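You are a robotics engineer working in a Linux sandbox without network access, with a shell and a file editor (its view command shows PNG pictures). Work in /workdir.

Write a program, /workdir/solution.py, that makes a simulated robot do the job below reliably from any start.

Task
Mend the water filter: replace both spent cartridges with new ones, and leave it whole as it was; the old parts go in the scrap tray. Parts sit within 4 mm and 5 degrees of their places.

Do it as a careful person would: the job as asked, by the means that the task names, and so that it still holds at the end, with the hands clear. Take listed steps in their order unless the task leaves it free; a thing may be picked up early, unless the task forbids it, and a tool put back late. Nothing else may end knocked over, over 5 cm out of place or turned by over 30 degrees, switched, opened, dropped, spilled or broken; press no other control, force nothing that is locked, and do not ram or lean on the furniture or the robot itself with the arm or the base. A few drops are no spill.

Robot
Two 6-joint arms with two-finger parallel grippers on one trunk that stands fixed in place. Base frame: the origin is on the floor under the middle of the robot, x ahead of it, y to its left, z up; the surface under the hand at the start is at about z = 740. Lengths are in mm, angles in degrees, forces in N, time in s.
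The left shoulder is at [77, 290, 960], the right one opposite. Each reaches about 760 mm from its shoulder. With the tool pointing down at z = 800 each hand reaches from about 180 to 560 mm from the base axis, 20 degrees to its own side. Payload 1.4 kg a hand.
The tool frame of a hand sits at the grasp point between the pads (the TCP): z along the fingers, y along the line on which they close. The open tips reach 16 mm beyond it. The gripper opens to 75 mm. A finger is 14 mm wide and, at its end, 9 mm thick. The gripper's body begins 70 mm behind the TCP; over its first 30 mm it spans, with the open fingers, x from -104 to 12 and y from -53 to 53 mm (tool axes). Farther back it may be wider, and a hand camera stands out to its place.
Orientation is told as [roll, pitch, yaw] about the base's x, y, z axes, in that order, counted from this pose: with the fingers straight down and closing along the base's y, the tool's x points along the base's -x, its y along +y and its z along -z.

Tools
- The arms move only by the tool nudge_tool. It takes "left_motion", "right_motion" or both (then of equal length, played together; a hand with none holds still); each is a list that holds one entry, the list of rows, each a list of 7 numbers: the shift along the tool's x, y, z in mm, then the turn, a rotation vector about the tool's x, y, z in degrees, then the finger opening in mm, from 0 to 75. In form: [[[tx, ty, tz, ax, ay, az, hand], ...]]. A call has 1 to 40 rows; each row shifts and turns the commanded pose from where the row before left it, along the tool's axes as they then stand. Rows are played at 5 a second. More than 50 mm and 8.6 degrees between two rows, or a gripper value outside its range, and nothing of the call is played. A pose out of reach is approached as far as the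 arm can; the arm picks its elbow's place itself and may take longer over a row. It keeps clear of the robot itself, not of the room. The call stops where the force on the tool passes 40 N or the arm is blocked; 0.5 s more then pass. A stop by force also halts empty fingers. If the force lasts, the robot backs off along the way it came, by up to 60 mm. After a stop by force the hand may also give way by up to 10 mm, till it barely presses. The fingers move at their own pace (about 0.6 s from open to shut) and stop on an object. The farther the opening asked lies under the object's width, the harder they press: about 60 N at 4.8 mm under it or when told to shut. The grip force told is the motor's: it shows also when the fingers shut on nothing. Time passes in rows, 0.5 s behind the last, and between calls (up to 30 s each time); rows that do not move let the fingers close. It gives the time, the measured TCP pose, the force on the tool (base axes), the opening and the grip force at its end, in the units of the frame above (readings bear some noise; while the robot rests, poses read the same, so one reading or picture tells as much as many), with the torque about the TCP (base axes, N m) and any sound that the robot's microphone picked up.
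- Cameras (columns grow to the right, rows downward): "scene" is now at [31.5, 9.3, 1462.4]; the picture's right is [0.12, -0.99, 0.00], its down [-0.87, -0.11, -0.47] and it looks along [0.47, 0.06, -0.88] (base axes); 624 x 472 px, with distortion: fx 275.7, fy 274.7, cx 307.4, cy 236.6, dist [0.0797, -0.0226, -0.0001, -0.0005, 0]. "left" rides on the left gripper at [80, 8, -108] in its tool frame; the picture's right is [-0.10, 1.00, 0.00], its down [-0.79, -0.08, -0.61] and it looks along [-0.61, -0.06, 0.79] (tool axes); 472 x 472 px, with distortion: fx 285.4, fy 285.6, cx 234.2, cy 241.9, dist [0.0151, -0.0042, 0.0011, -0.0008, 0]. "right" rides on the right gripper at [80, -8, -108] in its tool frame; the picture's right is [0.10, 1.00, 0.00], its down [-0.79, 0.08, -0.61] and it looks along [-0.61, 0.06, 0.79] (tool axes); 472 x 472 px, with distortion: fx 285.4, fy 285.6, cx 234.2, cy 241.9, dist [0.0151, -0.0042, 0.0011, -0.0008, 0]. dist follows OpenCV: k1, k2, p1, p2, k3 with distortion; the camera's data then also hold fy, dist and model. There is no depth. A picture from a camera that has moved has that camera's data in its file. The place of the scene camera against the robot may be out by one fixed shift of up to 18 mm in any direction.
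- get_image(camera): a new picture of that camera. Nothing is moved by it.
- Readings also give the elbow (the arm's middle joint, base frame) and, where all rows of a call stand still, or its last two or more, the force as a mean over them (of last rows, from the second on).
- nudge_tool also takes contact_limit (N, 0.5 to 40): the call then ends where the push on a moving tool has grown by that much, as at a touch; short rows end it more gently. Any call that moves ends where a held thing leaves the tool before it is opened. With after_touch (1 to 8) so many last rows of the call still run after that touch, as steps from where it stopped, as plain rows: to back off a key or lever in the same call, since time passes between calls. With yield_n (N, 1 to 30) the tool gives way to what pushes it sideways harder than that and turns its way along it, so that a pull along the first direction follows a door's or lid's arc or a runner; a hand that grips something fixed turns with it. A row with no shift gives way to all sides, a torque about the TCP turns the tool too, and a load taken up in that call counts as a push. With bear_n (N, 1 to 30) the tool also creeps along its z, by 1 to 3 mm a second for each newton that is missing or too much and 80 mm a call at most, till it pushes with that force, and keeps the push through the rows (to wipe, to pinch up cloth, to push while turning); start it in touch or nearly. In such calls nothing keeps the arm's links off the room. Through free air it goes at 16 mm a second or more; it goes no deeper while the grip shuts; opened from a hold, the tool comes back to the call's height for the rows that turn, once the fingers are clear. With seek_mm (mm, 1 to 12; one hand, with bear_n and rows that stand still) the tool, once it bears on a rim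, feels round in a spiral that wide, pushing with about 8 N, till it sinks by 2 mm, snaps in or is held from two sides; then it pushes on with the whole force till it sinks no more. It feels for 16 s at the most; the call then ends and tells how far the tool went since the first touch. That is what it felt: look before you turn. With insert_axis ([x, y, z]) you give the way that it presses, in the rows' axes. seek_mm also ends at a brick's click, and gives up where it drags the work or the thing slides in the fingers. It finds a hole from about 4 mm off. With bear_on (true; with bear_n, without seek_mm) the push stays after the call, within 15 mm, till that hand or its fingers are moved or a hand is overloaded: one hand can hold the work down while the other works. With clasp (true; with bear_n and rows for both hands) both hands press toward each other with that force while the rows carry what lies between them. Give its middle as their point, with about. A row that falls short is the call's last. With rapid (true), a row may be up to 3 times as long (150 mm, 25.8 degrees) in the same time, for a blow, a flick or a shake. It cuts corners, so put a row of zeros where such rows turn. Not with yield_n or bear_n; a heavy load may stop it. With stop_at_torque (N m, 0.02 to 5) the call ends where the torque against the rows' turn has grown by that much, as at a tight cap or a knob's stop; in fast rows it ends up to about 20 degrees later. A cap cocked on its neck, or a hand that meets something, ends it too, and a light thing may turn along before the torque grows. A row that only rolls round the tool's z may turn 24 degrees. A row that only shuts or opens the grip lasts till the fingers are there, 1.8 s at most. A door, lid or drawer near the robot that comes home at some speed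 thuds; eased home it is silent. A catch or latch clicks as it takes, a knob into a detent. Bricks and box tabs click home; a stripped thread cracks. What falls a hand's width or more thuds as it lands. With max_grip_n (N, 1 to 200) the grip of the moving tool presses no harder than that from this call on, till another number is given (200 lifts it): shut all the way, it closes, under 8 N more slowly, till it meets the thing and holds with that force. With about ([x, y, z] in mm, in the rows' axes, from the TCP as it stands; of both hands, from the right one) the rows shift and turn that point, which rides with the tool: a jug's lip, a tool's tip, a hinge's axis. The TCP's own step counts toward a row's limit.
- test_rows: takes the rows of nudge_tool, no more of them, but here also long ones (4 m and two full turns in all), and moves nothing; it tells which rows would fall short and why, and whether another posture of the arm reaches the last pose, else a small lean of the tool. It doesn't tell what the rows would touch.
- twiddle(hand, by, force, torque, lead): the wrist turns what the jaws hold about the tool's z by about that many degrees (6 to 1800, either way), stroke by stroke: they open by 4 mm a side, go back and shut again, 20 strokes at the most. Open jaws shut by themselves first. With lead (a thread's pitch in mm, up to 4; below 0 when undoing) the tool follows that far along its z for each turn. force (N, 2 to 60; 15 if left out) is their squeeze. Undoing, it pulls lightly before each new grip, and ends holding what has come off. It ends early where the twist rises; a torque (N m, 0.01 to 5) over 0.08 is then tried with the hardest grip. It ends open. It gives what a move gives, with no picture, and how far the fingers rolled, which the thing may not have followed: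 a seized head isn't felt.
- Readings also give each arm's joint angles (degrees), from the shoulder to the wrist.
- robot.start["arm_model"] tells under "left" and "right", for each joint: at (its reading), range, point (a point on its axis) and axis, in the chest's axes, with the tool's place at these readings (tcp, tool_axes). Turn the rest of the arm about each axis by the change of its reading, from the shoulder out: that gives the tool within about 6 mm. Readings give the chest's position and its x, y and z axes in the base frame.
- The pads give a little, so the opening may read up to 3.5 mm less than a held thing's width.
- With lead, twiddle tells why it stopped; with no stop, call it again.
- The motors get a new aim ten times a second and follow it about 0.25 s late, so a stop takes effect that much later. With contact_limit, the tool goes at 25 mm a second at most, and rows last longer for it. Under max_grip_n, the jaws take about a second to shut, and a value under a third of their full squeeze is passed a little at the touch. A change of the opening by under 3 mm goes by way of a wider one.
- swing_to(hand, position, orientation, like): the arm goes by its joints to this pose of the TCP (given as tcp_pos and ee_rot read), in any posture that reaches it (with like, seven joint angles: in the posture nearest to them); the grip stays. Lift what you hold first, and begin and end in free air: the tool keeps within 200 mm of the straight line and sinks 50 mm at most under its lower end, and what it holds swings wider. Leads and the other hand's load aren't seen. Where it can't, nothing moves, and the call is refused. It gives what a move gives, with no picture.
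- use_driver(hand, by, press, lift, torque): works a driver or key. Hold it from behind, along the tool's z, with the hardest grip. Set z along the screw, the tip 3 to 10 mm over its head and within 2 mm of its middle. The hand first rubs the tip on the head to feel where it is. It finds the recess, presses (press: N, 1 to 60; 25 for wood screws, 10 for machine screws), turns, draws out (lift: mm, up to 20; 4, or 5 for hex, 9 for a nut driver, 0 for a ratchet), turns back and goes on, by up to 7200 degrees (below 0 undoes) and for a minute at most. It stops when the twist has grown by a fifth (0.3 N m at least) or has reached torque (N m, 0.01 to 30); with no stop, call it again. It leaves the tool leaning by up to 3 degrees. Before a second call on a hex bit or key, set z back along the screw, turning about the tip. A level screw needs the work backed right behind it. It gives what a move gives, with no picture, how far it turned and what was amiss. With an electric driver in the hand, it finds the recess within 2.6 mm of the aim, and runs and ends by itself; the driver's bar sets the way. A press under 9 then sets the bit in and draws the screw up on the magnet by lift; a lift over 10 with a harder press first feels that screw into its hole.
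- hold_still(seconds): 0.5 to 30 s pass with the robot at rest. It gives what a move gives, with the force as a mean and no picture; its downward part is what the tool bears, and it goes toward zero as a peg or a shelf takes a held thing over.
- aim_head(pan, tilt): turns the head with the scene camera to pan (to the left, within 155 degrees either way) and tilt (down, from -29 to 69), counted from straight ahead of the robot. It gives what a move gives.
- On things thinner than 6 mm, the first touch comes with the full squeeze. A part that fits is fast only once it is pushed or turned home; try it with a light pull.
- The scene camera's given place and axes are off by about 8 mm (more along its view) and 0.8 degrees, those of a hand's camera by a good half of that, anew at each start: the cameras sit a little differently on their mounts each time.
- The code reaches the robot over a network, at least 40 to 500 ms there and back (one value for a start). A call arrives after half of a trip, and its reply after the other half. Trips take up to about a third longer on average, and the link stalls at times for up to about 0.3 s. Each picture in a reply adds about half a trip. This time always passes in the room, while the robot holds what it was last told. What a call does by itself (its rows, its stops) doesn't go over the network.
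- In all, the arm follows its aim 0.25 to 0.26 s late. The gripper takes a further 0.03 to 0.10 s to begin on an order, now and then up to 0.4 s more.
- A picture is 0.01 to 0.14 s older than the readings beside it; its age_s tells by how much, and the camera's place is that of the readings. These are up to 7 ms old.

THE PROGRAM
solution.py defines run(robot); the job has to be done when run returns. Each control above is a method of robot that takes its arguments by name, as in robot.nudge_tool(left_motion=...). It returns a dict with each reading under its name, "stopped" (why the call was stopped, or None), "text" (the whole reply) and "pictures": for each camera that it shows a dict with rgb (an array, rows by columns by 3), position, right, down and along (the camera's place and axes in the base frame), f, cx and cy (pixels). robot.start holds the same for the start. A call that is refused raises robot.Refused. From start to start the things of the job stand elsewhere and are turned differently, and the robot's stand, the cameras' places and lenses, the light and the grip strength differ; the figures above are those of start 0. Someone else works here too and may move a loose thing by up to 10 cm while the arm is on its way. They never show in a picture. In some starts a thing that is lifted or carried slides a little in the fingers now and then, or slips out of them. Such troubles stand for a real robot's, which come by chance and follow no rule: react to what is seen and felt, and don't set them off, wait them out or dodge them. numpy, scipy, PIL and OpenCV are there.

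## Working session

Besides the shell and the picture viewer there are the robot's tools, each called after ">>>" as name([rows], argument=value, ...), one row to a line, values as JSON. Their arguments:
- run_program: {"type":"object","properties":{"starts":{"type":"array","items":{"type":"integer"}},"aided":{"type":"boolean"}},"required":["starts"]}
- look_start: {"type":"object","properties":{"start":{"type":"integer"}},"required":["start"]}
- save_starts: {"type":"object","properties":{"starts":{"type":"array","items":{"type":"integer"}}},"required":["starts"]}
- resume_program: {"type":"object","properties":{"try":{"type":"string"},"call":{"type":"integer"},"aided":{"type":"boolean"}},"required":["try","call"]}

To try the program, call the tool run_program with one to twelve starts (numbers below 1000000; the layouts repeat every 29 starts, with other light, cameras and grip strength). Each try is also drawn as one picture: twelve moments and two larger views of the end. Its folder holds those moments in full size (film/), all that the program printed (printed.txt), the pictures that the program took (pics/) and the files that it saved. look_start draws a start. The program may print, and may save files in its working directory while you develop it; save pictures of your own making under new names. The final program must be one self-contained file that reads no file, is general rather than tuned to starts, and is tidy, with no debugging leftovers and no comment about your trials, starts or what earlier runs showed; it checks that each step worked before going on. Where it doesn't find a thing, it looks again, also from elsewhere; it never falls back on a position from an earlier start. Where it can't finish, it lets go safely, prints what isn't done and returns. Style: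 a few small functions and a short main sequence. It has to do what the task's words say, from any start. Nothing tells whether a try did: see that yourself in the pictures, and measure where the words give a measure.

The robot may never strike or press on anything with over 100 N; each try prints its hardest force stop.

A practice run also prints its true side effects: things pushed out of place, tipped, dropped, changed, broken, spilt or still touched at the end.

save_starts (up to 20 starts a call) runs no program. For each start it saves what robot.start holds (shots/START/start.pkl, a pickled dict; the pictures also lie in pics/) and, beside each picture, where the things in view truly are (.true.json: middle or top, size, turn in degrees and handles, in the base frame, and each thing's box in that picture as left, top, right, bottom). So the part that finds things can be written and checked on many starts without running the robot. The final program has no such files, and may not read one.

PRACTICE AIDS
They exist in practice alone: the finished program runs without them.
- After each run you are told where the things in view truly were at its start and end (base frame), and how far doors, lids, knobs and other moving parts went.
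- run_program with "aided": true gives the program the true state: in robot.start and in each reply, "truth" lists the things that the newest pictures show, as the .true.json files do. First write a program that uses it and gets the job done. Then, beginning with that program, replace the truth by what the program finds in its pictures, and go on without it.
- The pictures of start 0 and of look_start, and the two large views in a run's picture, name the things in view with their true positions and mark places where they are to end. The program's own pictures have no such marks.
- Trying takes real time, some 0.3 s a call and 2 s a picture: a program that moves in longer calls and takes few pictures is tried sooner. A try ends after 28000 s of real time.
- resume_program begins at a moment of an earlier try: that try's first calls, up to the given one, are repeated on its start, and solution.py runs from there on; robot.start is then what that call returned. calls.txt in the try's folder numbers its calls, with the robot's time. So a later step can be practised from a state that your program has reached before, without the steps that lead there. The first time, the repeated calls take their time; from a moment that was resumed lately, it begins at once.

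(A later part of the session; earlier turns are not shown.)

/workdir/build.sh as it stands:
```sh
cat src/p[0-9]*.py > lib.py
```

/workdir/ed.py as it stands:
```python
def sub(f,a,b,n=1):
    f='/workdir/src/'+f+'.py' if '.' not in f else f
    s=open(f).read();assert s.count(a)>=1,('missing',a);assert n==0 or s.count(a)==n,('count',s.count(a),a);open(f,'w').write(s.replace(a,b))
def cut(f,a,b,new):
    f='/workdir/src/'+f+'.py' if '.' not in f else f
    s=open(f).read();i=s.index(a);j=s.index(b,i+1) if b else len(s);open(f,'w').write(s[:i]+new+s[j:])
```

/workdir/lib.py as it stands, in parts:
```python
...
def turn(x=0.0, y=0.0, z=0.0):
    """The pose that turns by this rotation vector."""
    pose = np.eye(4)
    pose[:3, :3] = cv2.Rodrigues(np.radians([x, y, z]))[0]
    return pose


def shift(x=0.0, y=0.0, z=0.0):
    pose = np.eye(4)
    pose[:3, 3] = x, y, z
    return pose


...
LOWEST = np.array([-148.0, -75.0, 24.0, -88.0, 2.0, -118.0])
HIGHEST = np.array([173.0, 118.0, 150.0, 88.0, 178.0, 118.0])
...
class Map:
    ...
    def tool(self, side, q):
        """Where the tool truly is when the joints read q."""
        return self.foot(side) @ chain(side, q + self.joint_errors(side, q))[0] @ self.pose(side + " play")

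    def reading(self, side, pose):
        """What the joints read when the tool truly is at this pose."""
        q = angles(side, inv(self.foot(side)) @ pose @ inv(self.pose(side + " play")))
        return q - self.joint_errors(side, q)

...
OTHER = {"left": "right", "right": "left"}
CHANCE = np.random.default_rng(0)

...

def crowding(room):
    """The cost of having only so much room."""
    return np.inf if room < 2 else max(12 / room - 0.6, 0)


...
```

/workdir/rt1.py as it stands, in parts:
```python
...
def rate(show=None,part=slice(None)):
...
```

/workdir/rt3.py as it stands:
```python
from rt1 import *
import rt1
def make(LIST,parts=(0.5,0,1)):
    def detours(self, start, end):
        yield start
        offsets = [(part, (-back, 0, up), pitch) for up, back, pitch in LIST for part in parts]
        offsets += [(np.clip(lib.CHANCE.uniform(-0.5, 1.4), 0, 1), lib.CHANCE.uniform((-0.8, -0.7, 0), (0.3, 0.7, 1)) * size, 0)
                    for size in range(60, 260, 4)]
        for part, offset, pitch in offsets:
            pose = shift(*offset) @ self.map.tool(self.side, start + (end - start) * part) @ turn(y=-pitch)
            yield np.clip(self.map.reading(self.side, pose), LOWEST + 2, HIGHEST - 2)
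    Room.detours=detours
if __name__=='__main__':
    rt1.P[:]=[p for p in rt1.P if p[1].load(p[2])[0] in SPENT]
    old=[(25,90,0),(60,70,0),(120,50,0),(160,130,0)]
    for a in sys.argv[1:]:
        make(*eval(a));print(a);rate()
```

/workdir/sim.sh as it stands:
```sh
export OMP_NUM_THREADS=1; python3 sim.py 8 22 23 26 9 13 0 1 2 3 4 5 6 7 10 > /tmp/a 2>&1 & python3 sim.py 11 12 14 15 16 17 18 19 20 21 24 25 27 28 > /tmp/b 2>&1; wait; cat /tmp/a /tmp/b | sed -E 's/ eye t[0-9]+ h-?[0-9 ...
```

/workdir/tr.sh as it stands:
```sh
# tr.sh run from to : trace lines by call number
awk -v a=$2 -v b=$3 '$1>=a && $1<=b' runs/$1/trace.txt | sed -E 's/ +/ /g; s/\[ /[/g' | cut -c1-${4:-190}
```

```bash
cd /workdir && cat > rt4.py <<'E'
from rt3 import *
old=[(25,90,0),(60,70,0),(120,50,0),(160,130,0)]
for a in sys.argv[1:]:
    make(*eval(a));print(a);rate()
E
export OMP_NUM_THREADS=1; python3 rt4.py "([(50,15,0),(130,0,0),(130,0,35),(170,30,35)]+old,)" > /tmp/a & python3 rt4.py "([(50,15,0),(130,0,0),(130,0,35),(170,30,35),(25,90,0),(60,70,0),(160,130,0)],)"  > /tmp/b; wait; cat /tmp/a /tmp/b
```

```text
([(50,15,0),(130,0,0),(130,0,35),(170,30,35)]+old,)
hood 58 xmin [-63. -51. -35. -12.] ends [-48. -46.  -2.] steps out 0.0 of 31.0 zmax [248. 297. 297.] t 0.9 1.4
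spent 58 xmin [-73. -65. -51. -49.] ends [-56. -50. -47.] steps out 0.0 of 29.5 zmax [227. 230. 236.] t 0.9 5.2
fresh 52 xmin [-103.  -72.  -65.  -48.] ends [-103.  -72.  -48.] steps out 0.0 of 10.8 zmax [ 85. 207. 213.] t 0.2 1.9
freshM 6 xmin [-65. -65. -60. -32.] ends [-65. -65. -32.] steps out 0.0 of 12.2 zmax [268. 275. 276.] t 0.4 0.9
freshH 6 xmin [-73. -69. -60. -41.] ends [-65. -65. -33.] steps out 0.0 of 14.3 zmax [268. 275. 276.] t 0.2 0.4
([(50,15,0),(130,0,0),(130,0,35),(170,30,35),(25,90,0),(60,70,0),(160,130,0)],)
hood 58 xmin [-63. -51. -35. -12.] ends [-48. -46.  -2.] steps out 0.0 of 31.0 zmax [248. 297. 297.] t 0.9 1.3
spent 58 xmin [-73. -65. -51. -49.] ends [-56. -50. -47.] steps out 0.0 of 29.5 zmax [227. 230. 236.] t 0.9 4.1
fresh 52 xmin [-103.  -72.  -65.  -48.] ends [-103.  -72.  -48.] steps out 0.0 of 10.8 zmax [ 85. 207. 213.] t 0.2 1.7
freshM 6 xmin [-65. -65. -60. -32.] ends [-65. -65. -32.] steps out 0.0 of 12.2 zmax [268. 275. 276.] t 0.4 1.1
freshH 6 xmin [-73. -69. -60. -41.] ends [-65. -65. -33.] steps out 0.0 of 14.3 zmax [268. 275. 276.] t 0.2 0.4
```

```bash
cd /workdir && export OMP_NUM_THREADS=1; python3 rt4.py "([(50,15,0),(20,40,0),(80,15,0),(130,0,0),(130,0,35),(170,30,35),(40,90,0),(160,130,0)],)" > /tmp/a & python3 rt4.py "([(50,15,0),(50,45,0),(125,0,0),(125,0,35),(170,30,35),(25,90,0),(160,130,0)],)"  > /tmp/b; wait; cat /tmp/a /tmp/b
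```

```text
([(50,15,0),(20,40,0),(80,15,0),(130,0,0),(130,0,35),(170,30,35),(40,90,0),(160,130,0)],)
hood 58 xmin [-62. -46. -37. -11.] ends [-48. -46.  -2.] steps out 0.0 of 28.7 zmax [237. 297. 297.] t 1.5 2.5
spent 58 xmin [-73. -65. -51. -49.] ends [-56. -50. -47.] steps out 0.0 of 29.0 zmax [227. 230. 236.] t 1.4 2.8
fresh 52 xmin [-103.  -75.  -65.  -48.] ends [-103.  -72.  -48.] steps out 0.0 of 10.3 zmax [ 85. 154. 170.] t 0.2 2.4
freshM 6 xmin [-65. -65. -60. -37.] ends [-65. -65. -32.] steps out 0.0 of 12.8 zmax [272. 285. 293.] t 0.5 1.2
freshH 6 xmin [-73. -69. -60. -41.] ends [-65. -65. -33.] steps out 0.0 of 14.3 zmax [268. 300. 326.] t 0.3 0.9
([(50,15,0),(50,45,0),(125,0,0),(125,0,35),(170,30,35),(25,90,0),(160,130,0)],)
hood 58 xmin [-63. -61. -38. -17.] ends [-48. -46.  -2.] steps out 0.0 of 29.0 zmax [243. 292. 292.] t 1.3 3.0
spent 58 xmin [-95. -66. -52. -47.] ends [-56. -50. -47.] steps out 0.0 of 29.8 zmax [223. 235. 275.] t 1.3 5.9
fresh 52 xmin [-103.  -72.  -65.  -48.] ends [-103.  -72.  -48.] steps out 0.0 of 10.7 zmax [ 85. 202. 208.] t 0.2 2.6
freshM 6 xmin [-65. -65. -60. -32.] ends [-65. -65. -32.] steps out 0.0 of 11.7 zmax [268. 275. 276.] t 0.2 0.5
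freshH 6 xmin [-73. -69. -60. -41.] ends [-65. -65. -33.] steps out 0.0 of 14.3 zmax [268. 275. 276.] t 0.3 0.7
```

```bash
cd /workdir && python3 - <<'E'
s=open('rt3.py').read()
s=s.replace("""            pose = shift(*offset) @ self.map.tool(self.side, start + (end - start) * part) @ turn(y=-pitch)
""","""            pose = self.map.tool(self.side, start + (end - start) * part)
            pose[2, 3] = max(self.map.tool(self.side, q)[2, 3] for q in (start, end))
            pose = shift(*offset) @ pose @ turn(y=-pitch)
""")
open('rt3.py','w').write(s)
E
export OMP_NUM_THREADS=1; python3 rt4.py "([(0,0,0),(50,15,0),(125,0,0),(125,0,35),(170,30,35),(25,90,0),(60,70,0),(160,130,0)],)" > /tmp/a & python3 rt4.py "([(25,10,0),(55,15,0),(55,45,0),(125,0,0),(125,0,35),(170,30,35),(25,90,0),(160,130,0)],)"  > /tmp/b; wait; cat /tmp/a /tmp/b
```

```text
([(0,0,0),(50,15,0),(125,0,0),(125,0,35),(170,30,35),(25,90,0),(60,70,0),(160,130,0)],)
hood 58 xmin [-63. -61. -45. -17.] ends [-48. -46.  -2.] steps out 0.0 of 26.6 zmax [207. 291. 292.] t 0.8 2.3
spent 58 xmin [-65. -65. -50. -47.] ends [-56. -50. -47.] steps out 0.0 of 27.9 zmax [218. 239. 271.] t 0.9 7.8
fresh 52 xmin [-103.  -75.  -65.  -48.] ends [-103.  -72.  -48.] steps out 0.0 of 10.6 zmax [ 85. 157. 210.] t 0.2 0.8
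freshM 6 xmin [-65. -65. -60. -32.] ends [-65. -65. -32.] steps out 0.0 of 15.8 zmax [268. 278. 278.] t 0.2 0.4
freshH 6 xmin [-78. -72. -65. -55.] ends [-65. -65. -33.] steps out 0.0 of 16.0 zmax [268. 329. 381.] t 1.5 7.4
([(25,10,0),(55,15,0),(55,45,0),(125,0,0),(125,0,35),(170,30,35),(25,90,0),(160,130,0)],)
hood 58 xmin [-62. -60. -46. -32.] ends [-48. -46.  -2.] steps out 0.0 of 27.4 zmax [211. 233. 292.] t 0.9 2.9
spent 58 xmin [-95. -63. -60. -47.] ends [-56. -50. -47.] steps out 0.0 of 27.4 zmax [218. 239. 271.] t 1.1 2.3
fresh 52 xmin [-103.  -75.  -65.  -48.] ends [-103.  -72.  -48.] steps out 0.0 of 10.4 zmax [ 85. 141. 210.] t 0.2 0.8
freshM 6 xmin [-65. -65. -60. -32.] ends [-65. -65. -32.] steps out 0.0 of 16.3 zmax [268. 295. 303.] t 0.3 0.7
freshH 6 xmin [-78. -73. -68. -55.] ends [-65. -65. -33.] steps out 0.0 of 15.7 zmax [268. 329. 381.] t 1.6 6.9
```

```bash
cd /workdir && python3 - <<'E'
s=open('rt3.py').read()
s=s.replace("""            pose[2, 3] = max(self.map.tool(self.side, q)[2, 3] for q in (start, end))
""","")
open('rt3.py','w').write(s)
E
export OMP_NUM_THREADS=1; python3 rt4.py "([(50,15,0),(80,35,0),(130,0,0),(130,0,35),(170,30,35),(25,90,0),(160,130,0)],(.5,1,0))" > /tmp/a & python3 rt4.py "([(50,15,0),(50,50,0),(130,0,0),(130,0,35),(170,30,35),(25,90,0),(160,130,0)],(.5,1,0))"  > /tmp/b; wait; cat /tmp/a /tmp/b
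```

```text
([(50,15,0),(80,35,0),(130,0,0),(130,0,35),(170,30,35),(25,90,0),(160,130,0)],(.5,1,0))
hood 58 xmin [-80. -62. -48. -22.] ends [-48. -46.  -2.] steps out 0.0 of 27.6 zmax [236. 297. 297.] t 1.0 1.8
spent 58 xmin [-91. -65. -51. -49.] ends [-56. -50. -47.] steps out 0.0 of 29.3 zmax [226. 230. 236.] t 1.2 4.7
fresh 52 xmin [-103.  -85.  -68.  -48.] ends [-103.  -72.  -48.] steps out 0.1 of 10.5 zmax [ 85. 150. 213.] t 0.2 0.9
freshM 6 xmin [-65. -65. -60. -32.] ends [-65. -65. -32.] steps out 0.0 of 11.7 zmax [268. 275. 276.] t 0.3 0.6
freshH 6 xmin [-73. -69. -60. -41.] ends [-65. -65. -33.] steps out 0.0 of 14.3 zmax [268. 275. 276.] t 0.2 0.7
([(50,15,0),(50,50,0),(130,0,0),(130,0,35),(170,30,35),(25,90,0),(160,130,0)],(.5,1,0))
hood 58 xmin [-95. -62. -38. -11.] ends [-48. -46.  -2.] steps out 0.0 of 29.5 zmax [245. 297. 297.] t 1.2 2.2
spent 58 xmin [-106.  -65.  -51.  -49.] ends [-56. -50. -47.] steps out 0.0 of 29.5 zmax [226. 230. 236.] t 1.3 4.7
fresh 52 xmin [-103.  -72.  -65.  -48.] ends [-103.  -72.  -48.] steps out 0.0 of 10.7 zmax [ 85. 207. 213.] t 0.2 1.0
freshM 6 xmin [-65. -65. -60. -32.] ends [-65. -65. -32.] steps out 0.0 of 11.5 zmax [268. 275. 276.] t 0.3 0.7
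freshH 6 xmin [-73. -69. -60. -41.] ends [-65. -65. -33.] steps out 0.0 of 14.3 zmax [268. 275. 276.] t 0.3 0.7
```

```bash
cd /workdir && python3 - <<'E'
from ed import *
cut('p6','    def detours(self','def crowding','''    def detours(self, start, end):
        """Postures to go by: the start itself, then ones over the straight way, then ones beside it.

        Those come first that keep a load low and over the table; with the fingers raised, the arm reaches higher.
        """
        yield start
        way = [self.map.tool(self.side, q) for q in np.linspace(start, end, 11)]
        level = max(way[0][2, 3], way[-1][2, 3])
        poses = [shift(-back, 0, level + up - pose[2, 3]) @ pose @ turn(y=-raised)
                 for up, back, raised in DETOURS for pose in (way[5], way[0], way[-1])]
        poses += [shift(*CHANCE.uniform((-0.8, -0.7, 0), (0.3, 0.7, 1)) * size)
                  @ way[np.clip(CHANCE.integers(-5, 15), 0, 10)] for size in range(60, 260, 4)]
        for pose in poses:
            yield np.clip(self.map.reading(self.side, pose), LOWEST + 2, HIGHEST - 2)


''')
sub('p6','CHANCE = np','''DETOURS = [(25, 10, 0), (55, 15, 0), (55, 45, 0), (125, 0, 0), (125, 0, 35), (170, 30, 35), (25, 90, 0), (160, 130, 0)]
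CHANCE = np''')
E
sh build.sh; export OMP_NUM_THREADS=1; python3 rt1.py freshH
```

```text
5 0 right x 40..-58..0 z 275 n 20 out 0 3.9s
12 2 right x -44..-44..-11 z 267 n 9 out 0 0.1s
61 18 right x 5..5..50 z 267 n 9 out 0 0.1s
98 1 right x -65..-65..20 z 381 n 21 out 0 1.9s
105 3 right x -65..-68..-49 z 217 n 14 out 0 0.2s
160 21 right x -15..-31..-21 z 213 n 19 out 0 0.3s
hood 58 xmin [-62. -60. -46. -32.] ends [-48. -46.  -2.] steps out 0.0 of 27.4 zmax [211. 233. 292.] t 0.8 1.7
spent 58 xmin [-95. -63. -60. -47.] ends [-56. -50. -47.] steps out 0.0 of 27.4 zmax [218. 239. 271.] t 1.0 2.0
fresh 52 xmin [-103.  -75.  -65.  -48.] ends [-103.  -72.  -48.] steps out 0.0 of 10.4 zmax [ 85. 141. 210.] t 0.2 0.7
freshM 6 xmin [-65. -65. -60. -32.] ends [-65. -65. -32.] steps out 0.0 of 16.3 zmax [268. 295. 303.] t 0.2 0.5
freshH 6 xmin [-68. -67. -63. -52.] ends [-65. -65. -33.] steps out 0.0 of 15.3 zmax [268. 329. 381.] t 1.1 3.9
```

```bash
cd /workdir; time sh sim.sh | cut -c1-200
```

```text
8 22s 1132 ho:rw59 60>60| sp:r 25 E>25| sp:r 35 E>15| fr:l 35 E>35| fr:l 35 E>35| ho:rw59 60 E>60|
22 22s 1084 ho:rw59 60>60| sp:r 70 E>20| sp:r 55 E>5| fr:l 35 E>35| fr:lLOW 17 E>65| ho:rw59 60 E>60|
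23 21s 1082 ho:rw59 50>50| sp:r 25 E>25| sp:r 35 E>15| fr:l 35 E>35| fr:lLOW 21 E>65| ho:rw59 50 E>50|
26 17s 1083 ho:rw59 40>40| sp:r 25 E>25| sp:r 35 E>15| fr:l 35 E>35| fr:l 45 E>45| ho:rw59 40 E>40|
9 21s 1101 ho:rw59 40>40| sp:r 15 E>35| sp:r 35 E>15| fr:l 35 E>35| fr:l 35 E>35| ho:rw59 40 E>40|
13 22s 1129 ho:rw59 30>30| sp:r 15 E>35| sp:r 35 E>15| fr:l 35 E>35| fr:l 35 E>35| ho:rw59 30 E>30|
0 41s 1217 ho:rw13 30>30| sp:r 15 E>35| sp:r 35 E>15| fr:r 35 E>35| fr:lLOW 20 fr:r 79 E>15| ho:rw13 30 E>30|
1 25s 1186 ho:rw59 60>60| sp:r 25 E>25| sp:r 35 E>15| fr:l 35 E>35| fr:lLOW 35 fr:r 71 E>55| ho:rw59 60 E>60|
2 27s 1186 ho:rw59 30>30| sp:r 15 E>35| sp:r 35 E>15| fr:l 35 E>35| fr:lLOW 19 fr:r 51 E>35| ho:rw59 30 E>30|
3 32s 1194 ho:rw59 30>30| sp:r 15 E>35| sp:r 45 E>5| fr:l 35 E>35| fr:lLOW 36 fr:r 62 E>35| ho:rw59 30 E>30|
4 20s 1084 ho:rw59 60>60| sp:r 70 E>20| sp:r 55 E>5| fr:l 35 E>35| fr:l 35 E>35| ho:rw59 60 E>60|
5 21s 1093 ho:rw59 20>20| sp:r 15 E>35| sp:r 35 E>15| fr:l 35 E>35| fr:l 35 E>35| ho:rw59 20 E>20|
6 19s 1073 ho:rw59 40>40| sp:r 25 E>25| sp:r 35 E>15| fr:l 35 E>35| fr:l 35 E>35| ho:rw59 40 E>40|
7 20s 1083 ho:rw59 40>40| sp:r 15 E>35| sp:r 35 E>15| fr:l 35 E>35| fr:l 35 E>35| ho:rw59 40 E>40|
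10 18s 1132 ho:rw59 30>30| sp:r 35 E>15| sp:r 45 E>5| fr:l 25 E>25| fr:r 35 E>35| ho:rw59 30 E>30|
11 23s 1086 ho:rw59 30>30| sp:r 15 E>35| sp:r 35 E>15| fr:l 35 E>35| fr:r 35 E>35| ho:rw59 30 E>30|
12 22s 1095 ho:rw59 50>50| sp:r 25 E>25| sp:r 35 E>15| fr:l 35 E>35| fr:l 45 E>45| ho:rw59 50 E>50|
14 21s 1114 ho:rw59 20>20| sp:r 35 E>15| sp:r 35 E>15| fr:l 35 E>35| fr:l 25 E>25| ho:rw59 20 E>20|
15 17s 1090 ho:rw59 30>30| sp:r 35 E>15| sp:r 35 E>15| fr:l 35 E>35| fr:l 35 E>35| ho:rw59 30 E>30|
16 22s 1113 ho:rw59 40>40| sp:r 15 E>35| sp:r 35 E>15| fr:l 35 E>35| fr:l 35 E>35| ho:rw59 40 E>40|
17 22s 1103 ho:rw59 30>30| sp:r 35 E>15| sp:r 55 E>5| fr:r 35 E>35| fr:l 35 E>35| ho:rw59 30 E>30|
18 26s 1182 ho:rw59 30>30| sp:r 15 E>35| sp:r 25 E>37| fr:l 35 E>35| fr:lLOW 19 fr:r 51 E>35| ho:rw59 30 E>30|
19 19s 1091 ho:rw13 40>40| sp:r 15 E>35| sp:r 35 E>15| fr:l 35 E>35| fr:l 35 E>35| ho:rw13 40 E>40|
20 28s 1173 ho:rw59 30>30| sp:r 15 E>35| sp:r 45 E>17| fr:l 35 E>35| fr:lLOW 29 E>65| ho:rw59 30 E>30|
21 29s 1192 ho:rw59 30>30| sp:r 35 E>15| sp:r 35 E>15| fr:l 35 E>35| fr:lLOW 42 fr:r 62 E>35| ho:rw59 30 E>30|
24 18s 1075 ho:rw59 30>30| sp:r 15 E>35| sp:r 35 E>15| fr:l 35 E>35| fr:l 35 E>35| ho:rw59 30 E>30|
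25 21s 1117 ho:rw13 30>30| sp:r 15 E>35| sp:r 45 E>5| fr:l 35 E>35| fr:l 35 E>35| ho:rw13 30 E>30|
27 19s 1117 ho:rw59 30>30| sp:r 15 E>35| sp:r 15 E>47| fr:l 35 E>35| fr:r 35 E>35| ho:rw59 30 E>30|
28 19s 1080 ho:rw59 30>30| sp:r 25 E>25| sp:r 35 E>15| fr:l 35 E>35| fr:l 35 E>35| ho:rw59 30 E>30|
real	5m50.896s
user	10m9.653s
sys	0m31.566s
```

>>> run_program(starts=[170,171,172,173,174,175,176,177,178,179,180,181], aided=true)

```text
start 170: the program ran to its end; ended at 562 s after 272 calls; force stops 0; side effects: none; picture: runs/039_start170/film.png
truly, at the start (base frame, mm): water filter middle [347.0, 6.0, 828.0], turned -92.0 degrees; filter hood middle [353.0, 28.0, 839.0], turned -92.0 degrees; fresh cartridge middle [314.0, 287.0, 794.0], turned -128.0 degrees; fresh cartridge middle [451.0, -54.0, 794.0], turned -50.0 degrees; spent cartridge middle [354.0, 65.0, 825.0], turned -92.0 degrees; spent cartridge middle [351.0, -9.0, 825.0], turned -92.0 degrees; filter scrap top [385.0, -190.0, 744.0], turned -90.0 degrees; scrap tray middle [385.0, -190.0, 755.0], turned -90.0 degrees; cartridge holder middle [420.0, 250.0, 751.0], turned -90.0 degrees; filter leaflet middle [613.0, 72.0, 873.0], turned -93.0 degrees
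truly, at the end (base frame, mm): water filter middle [347.0, 6.0, 828.0], turned -92.0 degrees; filter hood middle [351.0, 27.0, 839.0], turned -92.0 degrees; fresh cartridge middle [351.0, -10.0, 825.0], turned 96.0 degrees; fresh cartridge middle [353.0, 64.0, 825.0], turned -7.0 degrees; spent cartridge middle [326.0, -187.0, 766.0], turned 179.0 degrees; spent cartridge middle [430.0, -176.0, 766.0], turned 180.0 degrees; filter scrap top [385.0, -189.0, 744.0], turned -90.0 degrees; cartridge holder middle [420.0, 250.0, 751.0], turned -90.0 degrees; scrap tray middle [385.0, -189.0, 755.0], turned -90.0 degrees

calls 273 t 562.3 cpu 89

start 171: the program ran to its end; ended at 570 s after 274 calls; force stops 0; side effects: none; picture: runs/039_start171/film.png
truly, at the start (base frame, mm): water filter middle [400.0, 67.0, 828.0], turned -77.0 degrees; filter hood middle [400.0, 89.0, 839.0], turned -77.0 degrees; fresh cartridge middle [364.0, 349.0, 794.0], turned -55.0 degrees; fresh cartridge middle [587.0, 353.0, 794.0], turned 111.0 degrees; spent cartridge middle [392.0, 125.0, 825.0], turned -77.0 degrees; spent cartridge middle [409.0, 53.0, 825.0], turned -77.0 degrees; scrap tray middle [385.0, -140.0, 755.0], turned -90.0 degrees; filter leaflet middle [606.0, 97.0, 873.0], turned -90.0 degrees; cartridge holder middle [420.0, 300.0, 751.0], turned -90.0 degrees
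truly, at the end (base frame, mm): water filter middle [400.0, 67.0, 828.0], turned -77.0 degrees; filter hood middle [400.0, 88.0, 839.0], turned -77.0 degrees; fresh cartridge middle [408.0, 53.0, 825.0], turned -162.0 degrees; fresh cartridge middle [391.0, 124.0, 825.0], turned 78.0 degrees; spent cartridge middle [334.0, -137.0, 766.0], turned -180.0 degrees; spent cartridge middle [432.0, -126.0, 766.0], turned 179.0 degrees; filter scrap top [385.0, -139.0, 744.0], turned -90.0 degrees; cartridge holder middle [420.0, 300.0, 751.0], turned -90.0 degrees; scrap tray middle [385.0, -139.0, 755.0], turned -90.0 degrees
truly, parts that move: door lever turns from 0 (shut) to 40 (open) degrees: -0 at the start, -0 to -0 on the way, -0 at the end
30 the right arm was stopped;
calls 275 t 570.3 cpu 93

start 172: the program ran to its end; ended at 541 s after 282 calls; force stops 0; side effects: none; picture: runs/039_start172/film.png
truly, at the start (base frame, mm): water filter middle [343.0, 10.0, 828.0], turned -85.0 degrees; filter hood middle [346.0, 32.0, 839.0], turned -85.0 degrees; fresh cartridge middle [421.0, 323.0, 794.0], turned -72.0 degrees; fresh cartridge middle [277.0, 188.0, 794.0], turned 138.0 degrees; spent cartridge middle [342.0, 68.0, 825.0], turned -85.0 degrees; spent cartridge middle [349.0, -5.0, 825.0], turned -85.0 degrees; filter scrap top [335.0, -190.0, 744.0], turned -90.0 degrees; scrap tray middle [335.0, -190.0, 755.0], turned -90.0 degrees; cartridge holder middle [370.0, 250.0, 751.0], turned -90.0 degrees; filter leaflet middle [564.0, 66.0, 873.0], turned -90.0 degrees
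truly, at the end (base frame, mm): water filter middle [343.0, 10.0, 828.0], turned -85.0 degrees; filter hood middle [346.0, 33.0, 839.0], turned -84.0 degrees; fresh cartridge middle [348.0, -5.0, 825.0], turned -128.0 degrees; fresh cartridge middle [341.0, 68.0, 825.0], turned 113.0 degrees; spent cartridge middle [333.0, -176.0, 766.0], turned -180.0 degrees; spent cartridge middle [391.0, -176.0, 766.0], turned 0.0 degrees; filter scrap top [335.0, -189.0, 744.0], turned -90.0 degrees; cartridge holder middle [370.0, 250.0, 751.0], turned -90.0 degrees; scrap tray middle [335.0, -189.0, 755.0], turned -90.0 degrees
truly, parts that move: door lever turns from 0 (shut) to 40 (open) degrees: -0 at the start, -0 to -0 on the way, -0 at the end
36 the right arm was stopped; 228 the right arm was stopped;
calls 283 t 541.0 cpu 93

start 173: the program ran to its end; ended at 519 s after 249 calls; force stops 0; side effects: none; picture: runs/039_start173/film.png
truly, at the start (base frame, mm): water filter middle [406.0, -71.0, 828.0], turned -82.0 degrees; filter hood middle [407.0, -49.0, 839.0], turned -82.0 degrees; fresh cartridge middle [363.0, 177.0, 794.0], turned 28.0 degrees; fresh cartridge middle [562.0, 193.0, 794.0], turned 165.0 degrees; spent cartridge middle [403.0, -12.0, 825.0], turned -82.0 degrees; spent cartridge middle [412.0, -86.0, 825.0], turned -82.0 degrees; filter scrap top [435.0, -290.0, 744.0], turned -90.0 degrees; cartridge holder middle [470.0, 150.0, 751.0], turned -90.0 degrees; scrap tray middle [435.0, -290.0, 755.0], turned -90.0 degrees; filter leaflet middle [653.0, -69.0, 873.0], turned -93.0 degrees
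truly, at the end (base frame, mm): water filter middle [406.0, -71.0, 828.0], turned -82.0 degrees; filter hood middle [406.0, -48.0, 839.0], turned -83.0 degrees; fresh cartridge middle [412.0, -86.0, 825.0], turned 5.0 degrees; fresh cartridge middle [402.0, -12.0, 825.0], turned 128.0 degrees; spent cartridge middle [486.0, -293.0, 766.0], turned 179.0 degrees; spent cartridge middle [381.0, -277.0, 766.0], turned 179.0 degrees; filter scrap top [435.0, -289.0, 744.0], turned -90.0 degrees; scrap tray middle [435.0, -289.0, 755.0], turned -90.0 degrees
truly, parts that move: door lever turns from 0 (shut) to 40 (open) degrees: -0 at the start, -0 to -0 on the way, -0 at the end

calls 250 t 519.2 cpu 85

start 174: the program ran to its end; ended at 566 s after 286 calls; force stops 0; side effects: none; picture: runs/039_start174/film.png
truly, at the start (base frame, mm): water filter middle [383.0, -38.0, 828.0], turned -104.0 degrees; filter hood middle [393.0, -18.0, 839.0], turned -104.0 degrees; fresh cartridge middle [320.0, 189.0, 794.0], turned -78.0 degrees; fresh cartridge middle [357.0, 278.0, 762.0], turned 52.0 degrees; spent cartridge middle [401.0, 18.0, 825.0], turned -104.0 degrees; spent cartridge middle [384.0, -54.0, 825.0], turned -104.0 degrees; filter scrap top [385.0, -240.0, 744.0], turned -90.0 degrees; scrap tray middle [385.0, -240.0, 755.0], turned -90.0 degrees; cartridge holder middle [438.0, 179.0, 751.0], turned -87.0 degrees; filter leaflet middle [602.0, -39.0, 873.0], turned -94.0 degrees
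truly, at the end (base frame, mm): water filter middle [383.0, -38.0, 828.0], turned -104.0 degrees; filter hood middle [392.0, -18.0, 839.0], turned -104.0 degrees; fresh cartridge middle [401.0, 18.0, 825.0], turned -107.0 degrees; fresh cartridge middle [384.0, -55.0, 825.0], turned -81.0 degrees; spent cartridge middle [332.0, -225.0, 766.0], turned 179.0 degrees; spent cartridge middle [430.0, -225.0, 766.0], turned -180.0 degrees; filter scrap top [385.0, -237.0, 744.0], turned -90.0 degrees; scrap tray middle [385.0, -237.0, 755.0], turned -90.0 degrees; cartridge holder middle [438.0, 179.0, 751.0], turned -87.0 degrees

calls 287 t 565.5 cpu 106

start 175: the program ran to its end; ended at 575 s after 300 calls; force stops 0; side effects: none; picture: runs/039_start175/film.png
truly, at the start (base frame, mm): water filter middle [487.0, 25.0, 828.0], turned -103.0 degrees; filter hood middle [497.0, 45.0, 839.0], turned -103.0 degrees; fresh cartridge middle [422.0, 289.0, 794.0], turned 37.0 degrees; fresh cartridge middle [565.0, 150.0, 762.0], turned 48.0 degrees; spent cartridge middle [505.0, 81.0, 825.0], turned -103.0 degrees; spent cartridge middle [489.0, 9.0, 825.0], turned -103.0 degrees; filter scrap top [485.0, -190.0, 744.0], turned -90.0 degrees; scrap tray middle [485.0, -190.0, 755.0], turned -90.0 degrees; cartridge holder middle [525.0, 250.0, 751.0], turned -114.0 degrees; filter leaflet middle [712.0, 29.0, 873.0], turned -92.0 degrees
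truly, at the end (base frame, mm): water filter middle [487.0, 25.0, 828.0], turned -103.0 degrees; filter hood middle [496.0, 44.0, 839.0], turned -103.0 degrees; fresh cartridge middle [489.0, 8.0, 825.0], turned -20.0 degrees; fresh cartridge middle [505.0, 80.0, 825.0], turned -76.0 degrees; spent cartridge middle [535.0, -182.0, 766.0], turned -180.0 degrees; spent cartridge middle [451.0, -177.0, 766.0], turned 1.0 degrees; filter scrap top [485.0, -190.0, 744.0], turned -90.0 degrees; scrap tray middle [485.0, -190.0, 755.0], turned -90.0 degrees; cartridge holder middle [524.0, 251.0, 751.0], turned -115.0 degrees
178 the left arm was stopped;
calls 301 t 574.6 cpu 107

start 176: the program ran to its end; ended at 646 s after 343 calls; force stops 0; side effects: none; picture: runs/039_start176/film.png
truly, at the start (base frame, mm): water filter middle [377.0, -20.0, 828.0], turned -82.0 degrees; filter hood middle [379.0, 2.0, 839.0], turned -82.0 degrees; fresh cartridge middle [527.0, 249.0, 794.0], turned 38.0 degrees; fresh cartridge middle [487.0, 276.0, 762.0], turned 120.0 degrees; spent cartridge middle [374.0, 39.0, 825.0], turned -82.0 degrees; spent cartridge middle [384.0, -34.0, 825.0], turned -82.0 degrees; filter scrap top [385.0, -240.0, 744.0], turned -90.0 degrees; scrap tray middle [385.0, -240.0, 755.0], turned -90.0 degrees; cartridge holder middle [401.0, 203.0, 751.0], turned -88.0 degrees; filter leaflet middle [613.0, -16.0, 873.0], turned -91.0 degrees
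truly, at the end (base frame, mm): water filter middle [377.0, -20.0, 828.0], turned -82.0 degrees; filter hood middle [379.0, 2.0, 839.0], turned -82.0 degrees; fresh cartridge middle [383.0, -34.0, 825.0], turned -29.0 degrees; fresh cartridge middle [373.0, 39.0, 825.0], turned -17.0 degrees; spent cartridge middle [429.0, -234.0, 766.0], turned 179.0 degrees; spent cartridge middle [336.0, -226.0, 766.0], turned 0.0 degrees; filter scrap top [385.0, -239.0, 744.0], turned -90.0 degrees; scrap tray middle [385.0, -239.0, 755.0], turned -90.0 degrees; cartridge holder middle [401.0, 203.0, 751.0], turned -88.0 degrees
truly, parts that move: door lever turns from 0 (shut) to 40 (open) degrees: -0 at the start, -0 to -0 on the way, -0 at the end
194 the left arm was stopped; 286 the right arm was stopped;
calls 344 t 646.3 cpu 108

start 177: the program ran to its end; ended at 550 s after 287 calls; force stops 0; side effects: none; picture: runs/039_start177/film.png
truly, at the start (base frame, mm): water filter middle [437.0, -65.0, 828.0], turned -83.0 degrees; filter hood middle [439.0, -43.0, 839.0], turned -83.0 degrees; fresh cartridge middle [447.0, 122.0, 794.0], turned 78.0 degrees; fresh cartridge middle [653.0, 171.0, 762.0], turned -98.0 degrees; spent cartridge middle [435.0, -7.0, 825.0], turned -83.0 degrees; spent cartridge middle [443.0, -80.0, 825.0], turned -83.0 degrees; filter scrap top [485.0, -290.0, 744.0], turned -90.0 degrees; scrap tray middle [485.0, -290.0, 755.0], turned -90.0 degrees; filter leaflet middle [701.0, -120.0, 873.0], turned -91.0 degrees; cartridge holder middle [540.0, 158.0, 751.0], turned -97.0 degrees
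truly, at the end (base frame, mm): water filter middle [437.0, -65.0, 828.0], turned -83.0 degrees; filter hood middle [438.0, -43.0, 839.0], turned -84.0 degrees; fresh cartridge middle [443.0, -80.0, 825.0], turned 55.0 degrees; fresh cartridge middle [435.0, -7.0, 825.0], turned 108.0 degrees; spent cartridge middle [484.0, -299.0, 766.0], turned 179.0 degrees; spent cartridge middle [433.0, -277.0, 766.0], turned 179.0 degrees; filter scrap top [485.0, -290.0, 744.0], turned -90.0 degrees; scrap tray middle [485.0, -290.0, 755.0], turned -90.0 degrees
truly, parts that move: door lever turns from 0 (shut) to 40 (open) degrees: -0 at the start, -0 to -0 on the way, -0 at the end

calls 288 t 550.0 cpu 96

start 178: the program ran to its end; ended at 640 s after 268 calls; force stops 0; side effects: none; picture: runs/039_start178/film.png
truly, at the start (base frame, mm): water filter middle [515.0, 37.0, 828.0], turned -92.0 degrees; filter hood middle [521.0, 58.0, 839.0], turned -92.0 degrees; fresh cartridge middle [412.0, 267.0, 794.0], turned -81.0 degrees; fresh cartridge middle [399.0, 192.0, 794.0], turned -66.0 degrees; spent cartridge middle [522.0, 95.0, 825.0], turned -92.0 degrees; spent cartridge middle [520.0, 21.0, 825.0], turned -92.0 degrees; filter scrap top [485.0, -190.0, 744.0], turned -90.0 degrees; cartridge holder middle [520.0, 250.0, 751.0], turned -90.0 degrees; scrap tray middle [485.0, -190.0, 755.0], turned -90.0 degrees; filter leaflet middle [710.0, 47.0, 873.0], turned -90.0 degrees
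truly, at the end (base frame, mm): water filter middle [512.0, 36.0, 828.0], turned -90.0 degrees; filter hood middle [517.0, 58.0, 839.0], turned -91.0 degrees; fresh cartridge middle [517.0, 21.0, 825.0], turned -96.0 degrees; fresh cartridge middle [517.0, 94.0, 825.0], turned -79.0 degrees; spent cartridge middle [493.0, -149.0, 766.0], turned -90.0 degrees; spent cartridge middle [479.0, -217.0, 766.0], turned -89.0 degrees; filter scrap top [485.0, -190.0, 744.0], turned -90.0 degrees; cartridge holder middle [520.0, 250.0, 751.0], turned -90.0 degrees; scrap tray middle [485.0, -190.0, 755.0], turned -90.0 degrees

calls 269 t 639.8 cpu 89

start 179: the program ran to its end; ended at 457 s after 228 calls; force stops 0; side effects: none; picture: runs/039_start179/film.png
truly, at the start (base frame, mm): water filter middle [332.0, -140.0, 828.0], turned -91.0 degrees; filter hood middle [337.0, -119.0, 839.0], turned -91.0 degrees; fresh cartridge middle [448.0, 190.0, 794.0], turned 131.0 degrees; fresh cartridge middle [426.0, 100.0, 802.0], turned -123.0 degrees; spent cartridge middle [338.0, -82.0, 825.0], turned -91.0 degrees; spent cartridge middle [336.0, -156.0, 825.0], turned -91.0 degrees; filter scrap top [385.0, -340.0, 744.0], turned -90.0 degrees; scrap tray middle [385.0, -340.0, 755.0], turned -90.0 degrees; cartridge holder middle [405.0, 79.0, 751.0], turned -56.0 degrees; filter leaflet middle [605.0, -172.0, 873.0], turned -88.0 degrees
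truly, at the end (base frame, mm): water filter middle [332.0, -140.0, 828.0], turned -91.0 degrees; filter hood middle [336.0, -118.0, 839.0], turned -91.0 degrees; fresh cartridge middle [336.0, -156.0, 825.0], turned 71.0 degrees; fresh cartridge middle [337.0, -82.0, 825.0], turned -154.0 degrees; spent cartridge middle [428.0, -327.0, 766.0], turned -180.0 degrees; spent cartridge middle [331.0, -327.0, 766.0], turned 179.0 degrees; filter scrap top [385.0, -340.0, 744.0], turned -90.0 degrees; scrap tray middle [385.0, -340.0, 755.0], turned -90.0 degrees
truly, parts that move: door lever turns from 0 (shut) to 40 (open) degrees: -0 at the start, -0 to -0 on the way, -0 at the end

calls 229 t 457.0 cpu 83

start 180: the program ran to its end; ended at 478 s after 255 calls; force stops 0; side effects: none; picture: runs/039_start180/film.png
truly, at the start (base frame, mm): water filter middle [468.0, -42.0, 828.0], turned -83.0 degrees; filter hood middle [470.0, -20.0, 839.0], turned -83.0 degrees; fresh cartridge middle [360.0, -31.0, 794.0], turned 28.0 degrees; fresh cartridge middle [389.0, 183.0, 794.0], turned -72.0 degrees; spent cartridge middle [466.0, 16.0, 825.0], turned -83.0 degrees; spent cartridge middle [474.0, -57.0, 825.0], turned -83.0 degrees; filter scrap top [435.0, -240.0, 744.0], turned -90.0 degrees; cartridge holder middle [470.0, 200.0, 751.0], turned -90.0 degrees; scrap tray middle [435.0, -240.0, 755.0], turned -90.0 degrees
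truly, at the end (base frame, mm): water filter middle [468.0, -42.0, 828.0], turned -83.0 degrees; filter hood middle [470.0, -19.0, 839.0], turned -85.0 degrees; fresh cartridge middle [465.0, 17.0, 825.0], turned 34.0 degrees; fresh cartridge middle [474.0, -57.0, 825.0], turned -81.0 degrees; spent cartridge middle [494.0, -229.0, 766.0], turned 179.0 degrees; spent cartridge middle [384.0, -225.0, 766.0], turned 178.0 degrees; filter scrap top [435.0, -238.0, 744.0], turned -91.0 degrees; scrap tray middle [435.0, -238.0, 755.0], turned -91.0 degrees; cartridge holder middle [470.0, 200.0, 751.0], turned -90.0 degrees

calls 256 t 477.8 cpu 86

start 181: the program ran to its end; ended at 472 s after 244 calls; force stops 0; side effects: none; picture: runs/039_start181/film.png
truly, at the start (base frame, mm): water filter middle [408.0, 10.0, 828.0], turned -98.0 degrees; filter hood middle [415.0, 31.0, 839.0], turned -98.0 degrees; fresh cartridge middle [384.0, 236.0, 794.0], turned 73.0 degrees; fresh cartridge middle [518.0, 58.0, 794.0], turned 3.0 degrees; spent cartridge middle [421.0, 67.0, 825.0], turned -98.0 degrees; spent cartridge middle [410.0, -6.0, 825.0], turned -98.0 degrees; filter scrap top [435.0, -190.0, 744.0], turned -90.0 degrees; scrap tray middle [435.0, -190.0, 755.0], turned -90.0 degrees; cartridge holder middle [470.0, 250.0, 751.0], turned -90.0 degrees; filter leaflet middle [663.0, 32.0, 873.0], turned -90.0 degrees
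truly, at the end (base frame, mm): water filter middle [408.0, 10.0, 828.0], turned -98.0 degrees; filter hood middle [415.0, 30.0, 839.0], turned -98.0 degrees; fresh cartridge middle [420.0, 67.0, 825.0], turned 66.0 degrees; fresh cartridge middle [410.0, -6.0, 825.0], turned -37.0 degrees; spent cartridge middle [481.0, -178.0, 766.0], turned -179.0 degrees; spent cartridge middle [398.0, -177.0, 766.0], turned -1.0 degrees; filter scrap top [435.0, -189.0, 744.0], turned -90.0 degrees; cartridge holder middle [470.0, 250.0, 751.0], turned -90.0 degrees; scrap tray middle [435.0, -189.0, 755.0], turned -90.0 degrees

calls 245 t 472.0 cpu 90
```

```bash
cd /workdir; cp -r src old/src_039; python3 fin.py 039; python3 ins.py 039 | tail -5; grep -h '!!' runs/039*/trace.txt | grep -v -E 'None (pop|snap)' | cut -c1-200; sh tr.sh 039_start171 27 50 150
```

```text
039_start170 1.0/0 1.4/1 hood 2.2/0/0 filter 0/0
039_start171 1.0/0 1.4/1 hood 1.0/0/0 filter 0/0
039_start172 1.0/1 1.0/1 hood 1.0/1/0 filter 0/0
039_start173 0.0/1 1.0/1 hood 1.4/-1/0 filter 0/0
039_start174 0.0/0 1.0/1 hood 1.0/0/0 filter 0/0
039_start175 1.0/0 1.0/1 hood 1.4/0/0 filter 0/0
039_start176 1.0/0 1.0/1 hood 0.0/0/0 filter 0/0
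039_start177 0.0/1 0.0/1 hood 1.0/-1/0 filter 0/0
039_start178 1.0/1 0.2/0 hood 0.8/-1/0 filter 3/2
039_start179 0.0/0 1.0/1 hood 1.4/0/0 filter 0/0
039_start180 1.4/1 0.0/1 hood 1.0/-2/0 filter 0/0
039_start181 1.0/1 0.0/0 hood 1.0/0/0 filter 0/0
0 30 2 [0 2] (array([825.]), array([2]))
30 42 20 [ 6 14] (array([825.]), array([20]))
42 52 2 [0 2] (array([825.]), array([2]))
52 62 0  (array([], dtype=float64), array([], dtype=int64))
62 120 0  (array([], dtype=float64), array([], dtype=int64))
 30   80    !! stopped in row 12 (right hand): the held thing left the tool; the commanded pose is now the measured one None 
 36   96   !! stopped in row 7 (right hand): the held thing left the tool; the commanded pose is now the measured one None 
228  451    !! stopped in row 7 (right hand): the held thing left the tool; the commanded pose is now the measured one None 
178  364    !! stopped in row 8 (left hand): the held thing left the tool; the commanded pose is now the measured one None 
194  389    !! stopped in row 7 (left hand): the held thing left the tool; the commanded pose is now the measured one None 
286  552    !! stopped in row 7 (right hand): the held thing left the tool; the commanded pose is now the measured one None 
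 27 73 =settle r miss [-0.3 0.4 -0.5] [0.1 -0. -0.1] F[1 2 2] w75.1
 28 75 =jaws 0 F[1 1 0] w59.0
 29 77 =move (390,92,935 t40 h13) r miss [-0.3 0.2 -6. ] [0.2 0.1 -0.2] F[0 0 -3] w59.0
 30 80 !! stopped in row 12 (right hand): the held thing left the tool; the commanded pose is now the measured one None 
 30 80 TROUBLE the right arm was stopped
 30 80 recover 
 35 86 =jaws 0 F[1 1 2] w0.0
 36 88 =jaws 75 F[0 0 0] w74.5
 36 88 take_off_hood 
 37 93 =travel (250,-420,1040 t10 h-30) r miss [-1. 0.9 1. ] [0.2 -0. 0.2] F[-2 2 -1] w74.5
 38 98 =travel (304,155,1033 t40 h-31) l miss [-1.6 1.2 0.5] [0.3 0.2 -0.3] F[1 1 1] w74.9
 39 98 =look left fir(2,3,-0|0) hod(-4,-7,-4|2) try(2,4,-0|0) let ERR 
 39 98 pick hood
 40 105 =travel (250,420,1040 t10 h30) l miss [0.1 -1.7 -2.8] [0. 0.7 -0.3] F[-1 -1 -3] w74.9
 40 105 grasp right hood (394,95,909 t40 h13) grip (-0,-4,140 t40 h90)
 41 106 =jaws 75 F[-2 1 -2] w74.5
 42 112 =travel (344,83,970 t40 h13) r miss [-2.3 0.4 -0.8] [-0.3 0.6 -0.5] F[-1 0 0] w74.5
 43 114 =move (344,83,970 t40 h13) r miss [-0.5 0.1 -0.2] [-0.1 0.1 -0.3] F[0 0 -1] w74.5
 43 114 =settle r miss [-0.5 0.1 -0.2] [-0.1 0.1 -0.3] F[0 0 -1] w74.5
 44 114 =look right fir hod let(-2,-0,0|0) fr2 hor ERR 
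 45 116 =move (371,89,935 t40 h13) r miss [-0.3 -0.6 0.2] [0.3 0. -0. ] F[-1 -3 -1] w74.5
 45 116 =settle r miss [-0.3 -0.6 0.2] [0.3 0. -0. ] F[-1 -3 -1] w74.5
 46 116 =look right fir hod fr2 hor ERR 
 47 120 =move (393,94,909 t40 h13) r miss [0.1 -1. 0.3] [0.4 -0.2 0.2] F[1 2 1] w74.5
 47 120 =settle r miss [0.1 -1. 0.3] [0.4 -0.2 0.2] F[1 2 1] w74.5
 48 121 =jaws 0 F[-1 0 0] w59.3
 49 123 =move (393,94,934 t40 h13) r miss [0.4 0.9 -6.3] [0.2 0.2 -0.2] F[0 1 -4] w59.3
 50 128 =move (393,94,1035 t40 h13) r miss [-0.5 0.2 2.9] [-0.3 -0.4 0.3] F[-5 -10 -8] w59.3
```

```bash
cd /workdir && f(){ sh tr.sh $1 $2 $3 170 | grep -v -E '=settle|=move|=jaws|=push'; echo; }; f 039_start172 226 262; f 039_start175 172 205; f 039_start176 188 222; f 039_start176 283 306
```

```text
228 451 !! stopped in row 7 (right hand): the held thing left the tool; the commanded pose is now the measured one None 
228 451 TROUBLE the right arm was stopped
228 451 recover 
234 458 put_on_hood 
235 460 =travel (318,-466,1062 t25 h-33) r miss [-0.1 -0.2 4.1] [-0.2 -1.3 -0.2] F[-3 1 -2] w74.9
236 460 =look right hod(-5,9,-2|2) ERR 
236 460 pick hood
236 460 grasp right hood (408,-518,881 t30 h-24) grip (-0,-3,141 t30 h90)
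238 465 =travel (371,-501,950 t30 h-24) r miss [-0.7 2.6 -5. ] [-0.5 1.1 0.1] F[2 -1 1] w74.9
240 466 =look right hod ERR hood(1,-4,1|-0)
245 473 =look right hod ERR hood(2,-4,1|-0)
253 485 =look right hod[in hand [0.1 -2.8 141.6] l1] ERR 
254 495 =travel (337,32,1037 t30 h6) r miss [-0.6 0.2 -4.3] [0.3 0.3 -0.1] F[1 2 -1] w59.0
255 500 =travel (271,173,975 t40 h-64) l miss [-1.6 1.2 3.5] [-0.3 0.1 -0.2] F[0 1 0] w56.6
257 502 =look right fir hod(3,1,-1|0)[in hand [0.2 -2.7 141.5] l1] let hor ERR 
258 502 =look left fir hod[in hand [0.1 -3. 141.6] l1] try let ERR 
260 505 =look right fir hod[in hand [0.3 -2.9 141.6] l0] let hor ERR 
261 505 =look left fir hod[in hand [0.4 -3.2 141.8] l1] try let ERR 

172 352 =look left fir let hor fr2 ERR 
174 355 =look left fir let fr2 ERR 
178 364 !! stopped in row 8 (left hand): the held thing left the tool; the commanded pose is now the measured one None 
178 364 TROUBLE the left arm was stopped
178 364 recover 
184 371 install 
185 373 =travel (528,139,916 t25 h-19) l miss [-0.3 0.1 -3.5] [0.2 0.3 0.4] F[-2 1 -1] w61.9
186 373 =look left fir(-0,-2,-0|0) let(-0,-2,0|0) fr2(3,13,-2|3) ERR 
186 373 pick fresh 2
186 373 grasp left fresh 2 (560,168,763 t34 h-46) grip (-2,0,-54 t125 h0)
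188 381 =travel (529,201,830 t34 h-46) l miss [-4. -0.8 -6.5] [0.1 1.1 -0.1] F[0 0 0] w61.9
190 383 =look left fir let hor fr2(1,-0,-0|0) ERR 
193 386 =look left fir let fr2 ERR 
202 401 =look left fir hod let fr2[in hand [-2. 0.2 -53.7] l91] ERR hood(-7,-4,0|0)
202 401 hand_over fresh 2
203 409 =travel (420,-80,1050 t70 h-60) l miss [-1.8 1.3 1.3] [0.4 -0.1 0.5] F[0 0 0] w42.3
204 409 =look left hod fr2[in hand [-2.6 0.2 -53.8] l57] ERR hood(-7,-5,0|1)
204 409 grasp right fresh 2 (433,-108,1071 t68 h69) grip (-1,0,-15 t45 h0)

188 377 =look left fr2 ERR 
194 389 !! stopped in row 7 (left hand): the held thing left the tool; the commanded pose is now the measured one None 
194 389 TROUBLE the left arm was stopped
194 389 recover 
200 396 install 
201 399 =travel (464,296,916 t25 h-1) l miss [0.1 0.8 -0.3] [-0.3 -0.4 -0.2] F[-2 0 -2] w62.1
202 399 =look left let fr2(-2,-3,2|2) ERR leaflet(2,-4,1|-0)
202 399 pick fresh 2
202 399 grasp left fresh 2 (486,265,769 t18 h26) grip (-3,0,-53 t110 h0)
204 404 =travel (464,255,845 t18 h26) l miss [-0.5 0.7 0.7] [-0. 0.1 0.1] F[2 1 0] w62.1
206 406 =look left hor fr2 ERR 
210 411 =look left fr2 ERR 
218 424 =look left fr2[in hand [-4.3 0.3 -54. ] l91] ERR fresh2(-0,-3,3|1)
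218 424 hand_over fresh 2
219 435 =travel (420,-80,990 t70 h-60) l miss [2.8 -0.8 -3.7] [-0.5 0.5 -0.5] F[1 -1 -2] w42.5
220 435 =look left hod fr2(1,-1,-2|2)[in hand [-5.7 0.4 -54.1] l42] ERR hood(-4,-8,1|1)
220 435 grasp right fresh 2 (437,-106,1011 t52 h75) grip (-2,0,-15 t35 h0)
222 443 =travel (420,-167,1060 t52 h75) r miss [2.3 -0.6 -3.7] [0.1 0.5 0.2] F[0 -1 -1] w62.1

286 552 !! stopped in row 7 (right hand): the held thing left the tool; the commanded pose is now the measured one None 
286 552 TROUBLE the right arm was stopped
286 552 recover 
292 559 put_on_hood 
293 562 =travel (390,-563,1026 t25 h-39) r miss [2.4 -1.4 7.8] [0.2 -1.3 -0. ] F[1 0 1] w75.1
294 562 =look right hod(-12,-4,-3|2) DOUBT {'spent 1'} ERR hood(1,-5,-1|1)
294 562 pick hood
294 562 grasp right hood (433,-613,879 t41 h-26) grip (-0,-4,140 t40 h90)
296 567 =travel (386,-591,940 t41 h-26) r miss [-0.5 1.4 0. ] [0. 0. -0.] F[0 0 0] w75.1
298 569 =look right hod(-2,-1,1|0) DOUBT {'spent 1'} ERR hood(-1,-5,0|0)
300 571 =look right hod DOUBT {'spent 1'} ERR hood(-1,-5,0|1)
```

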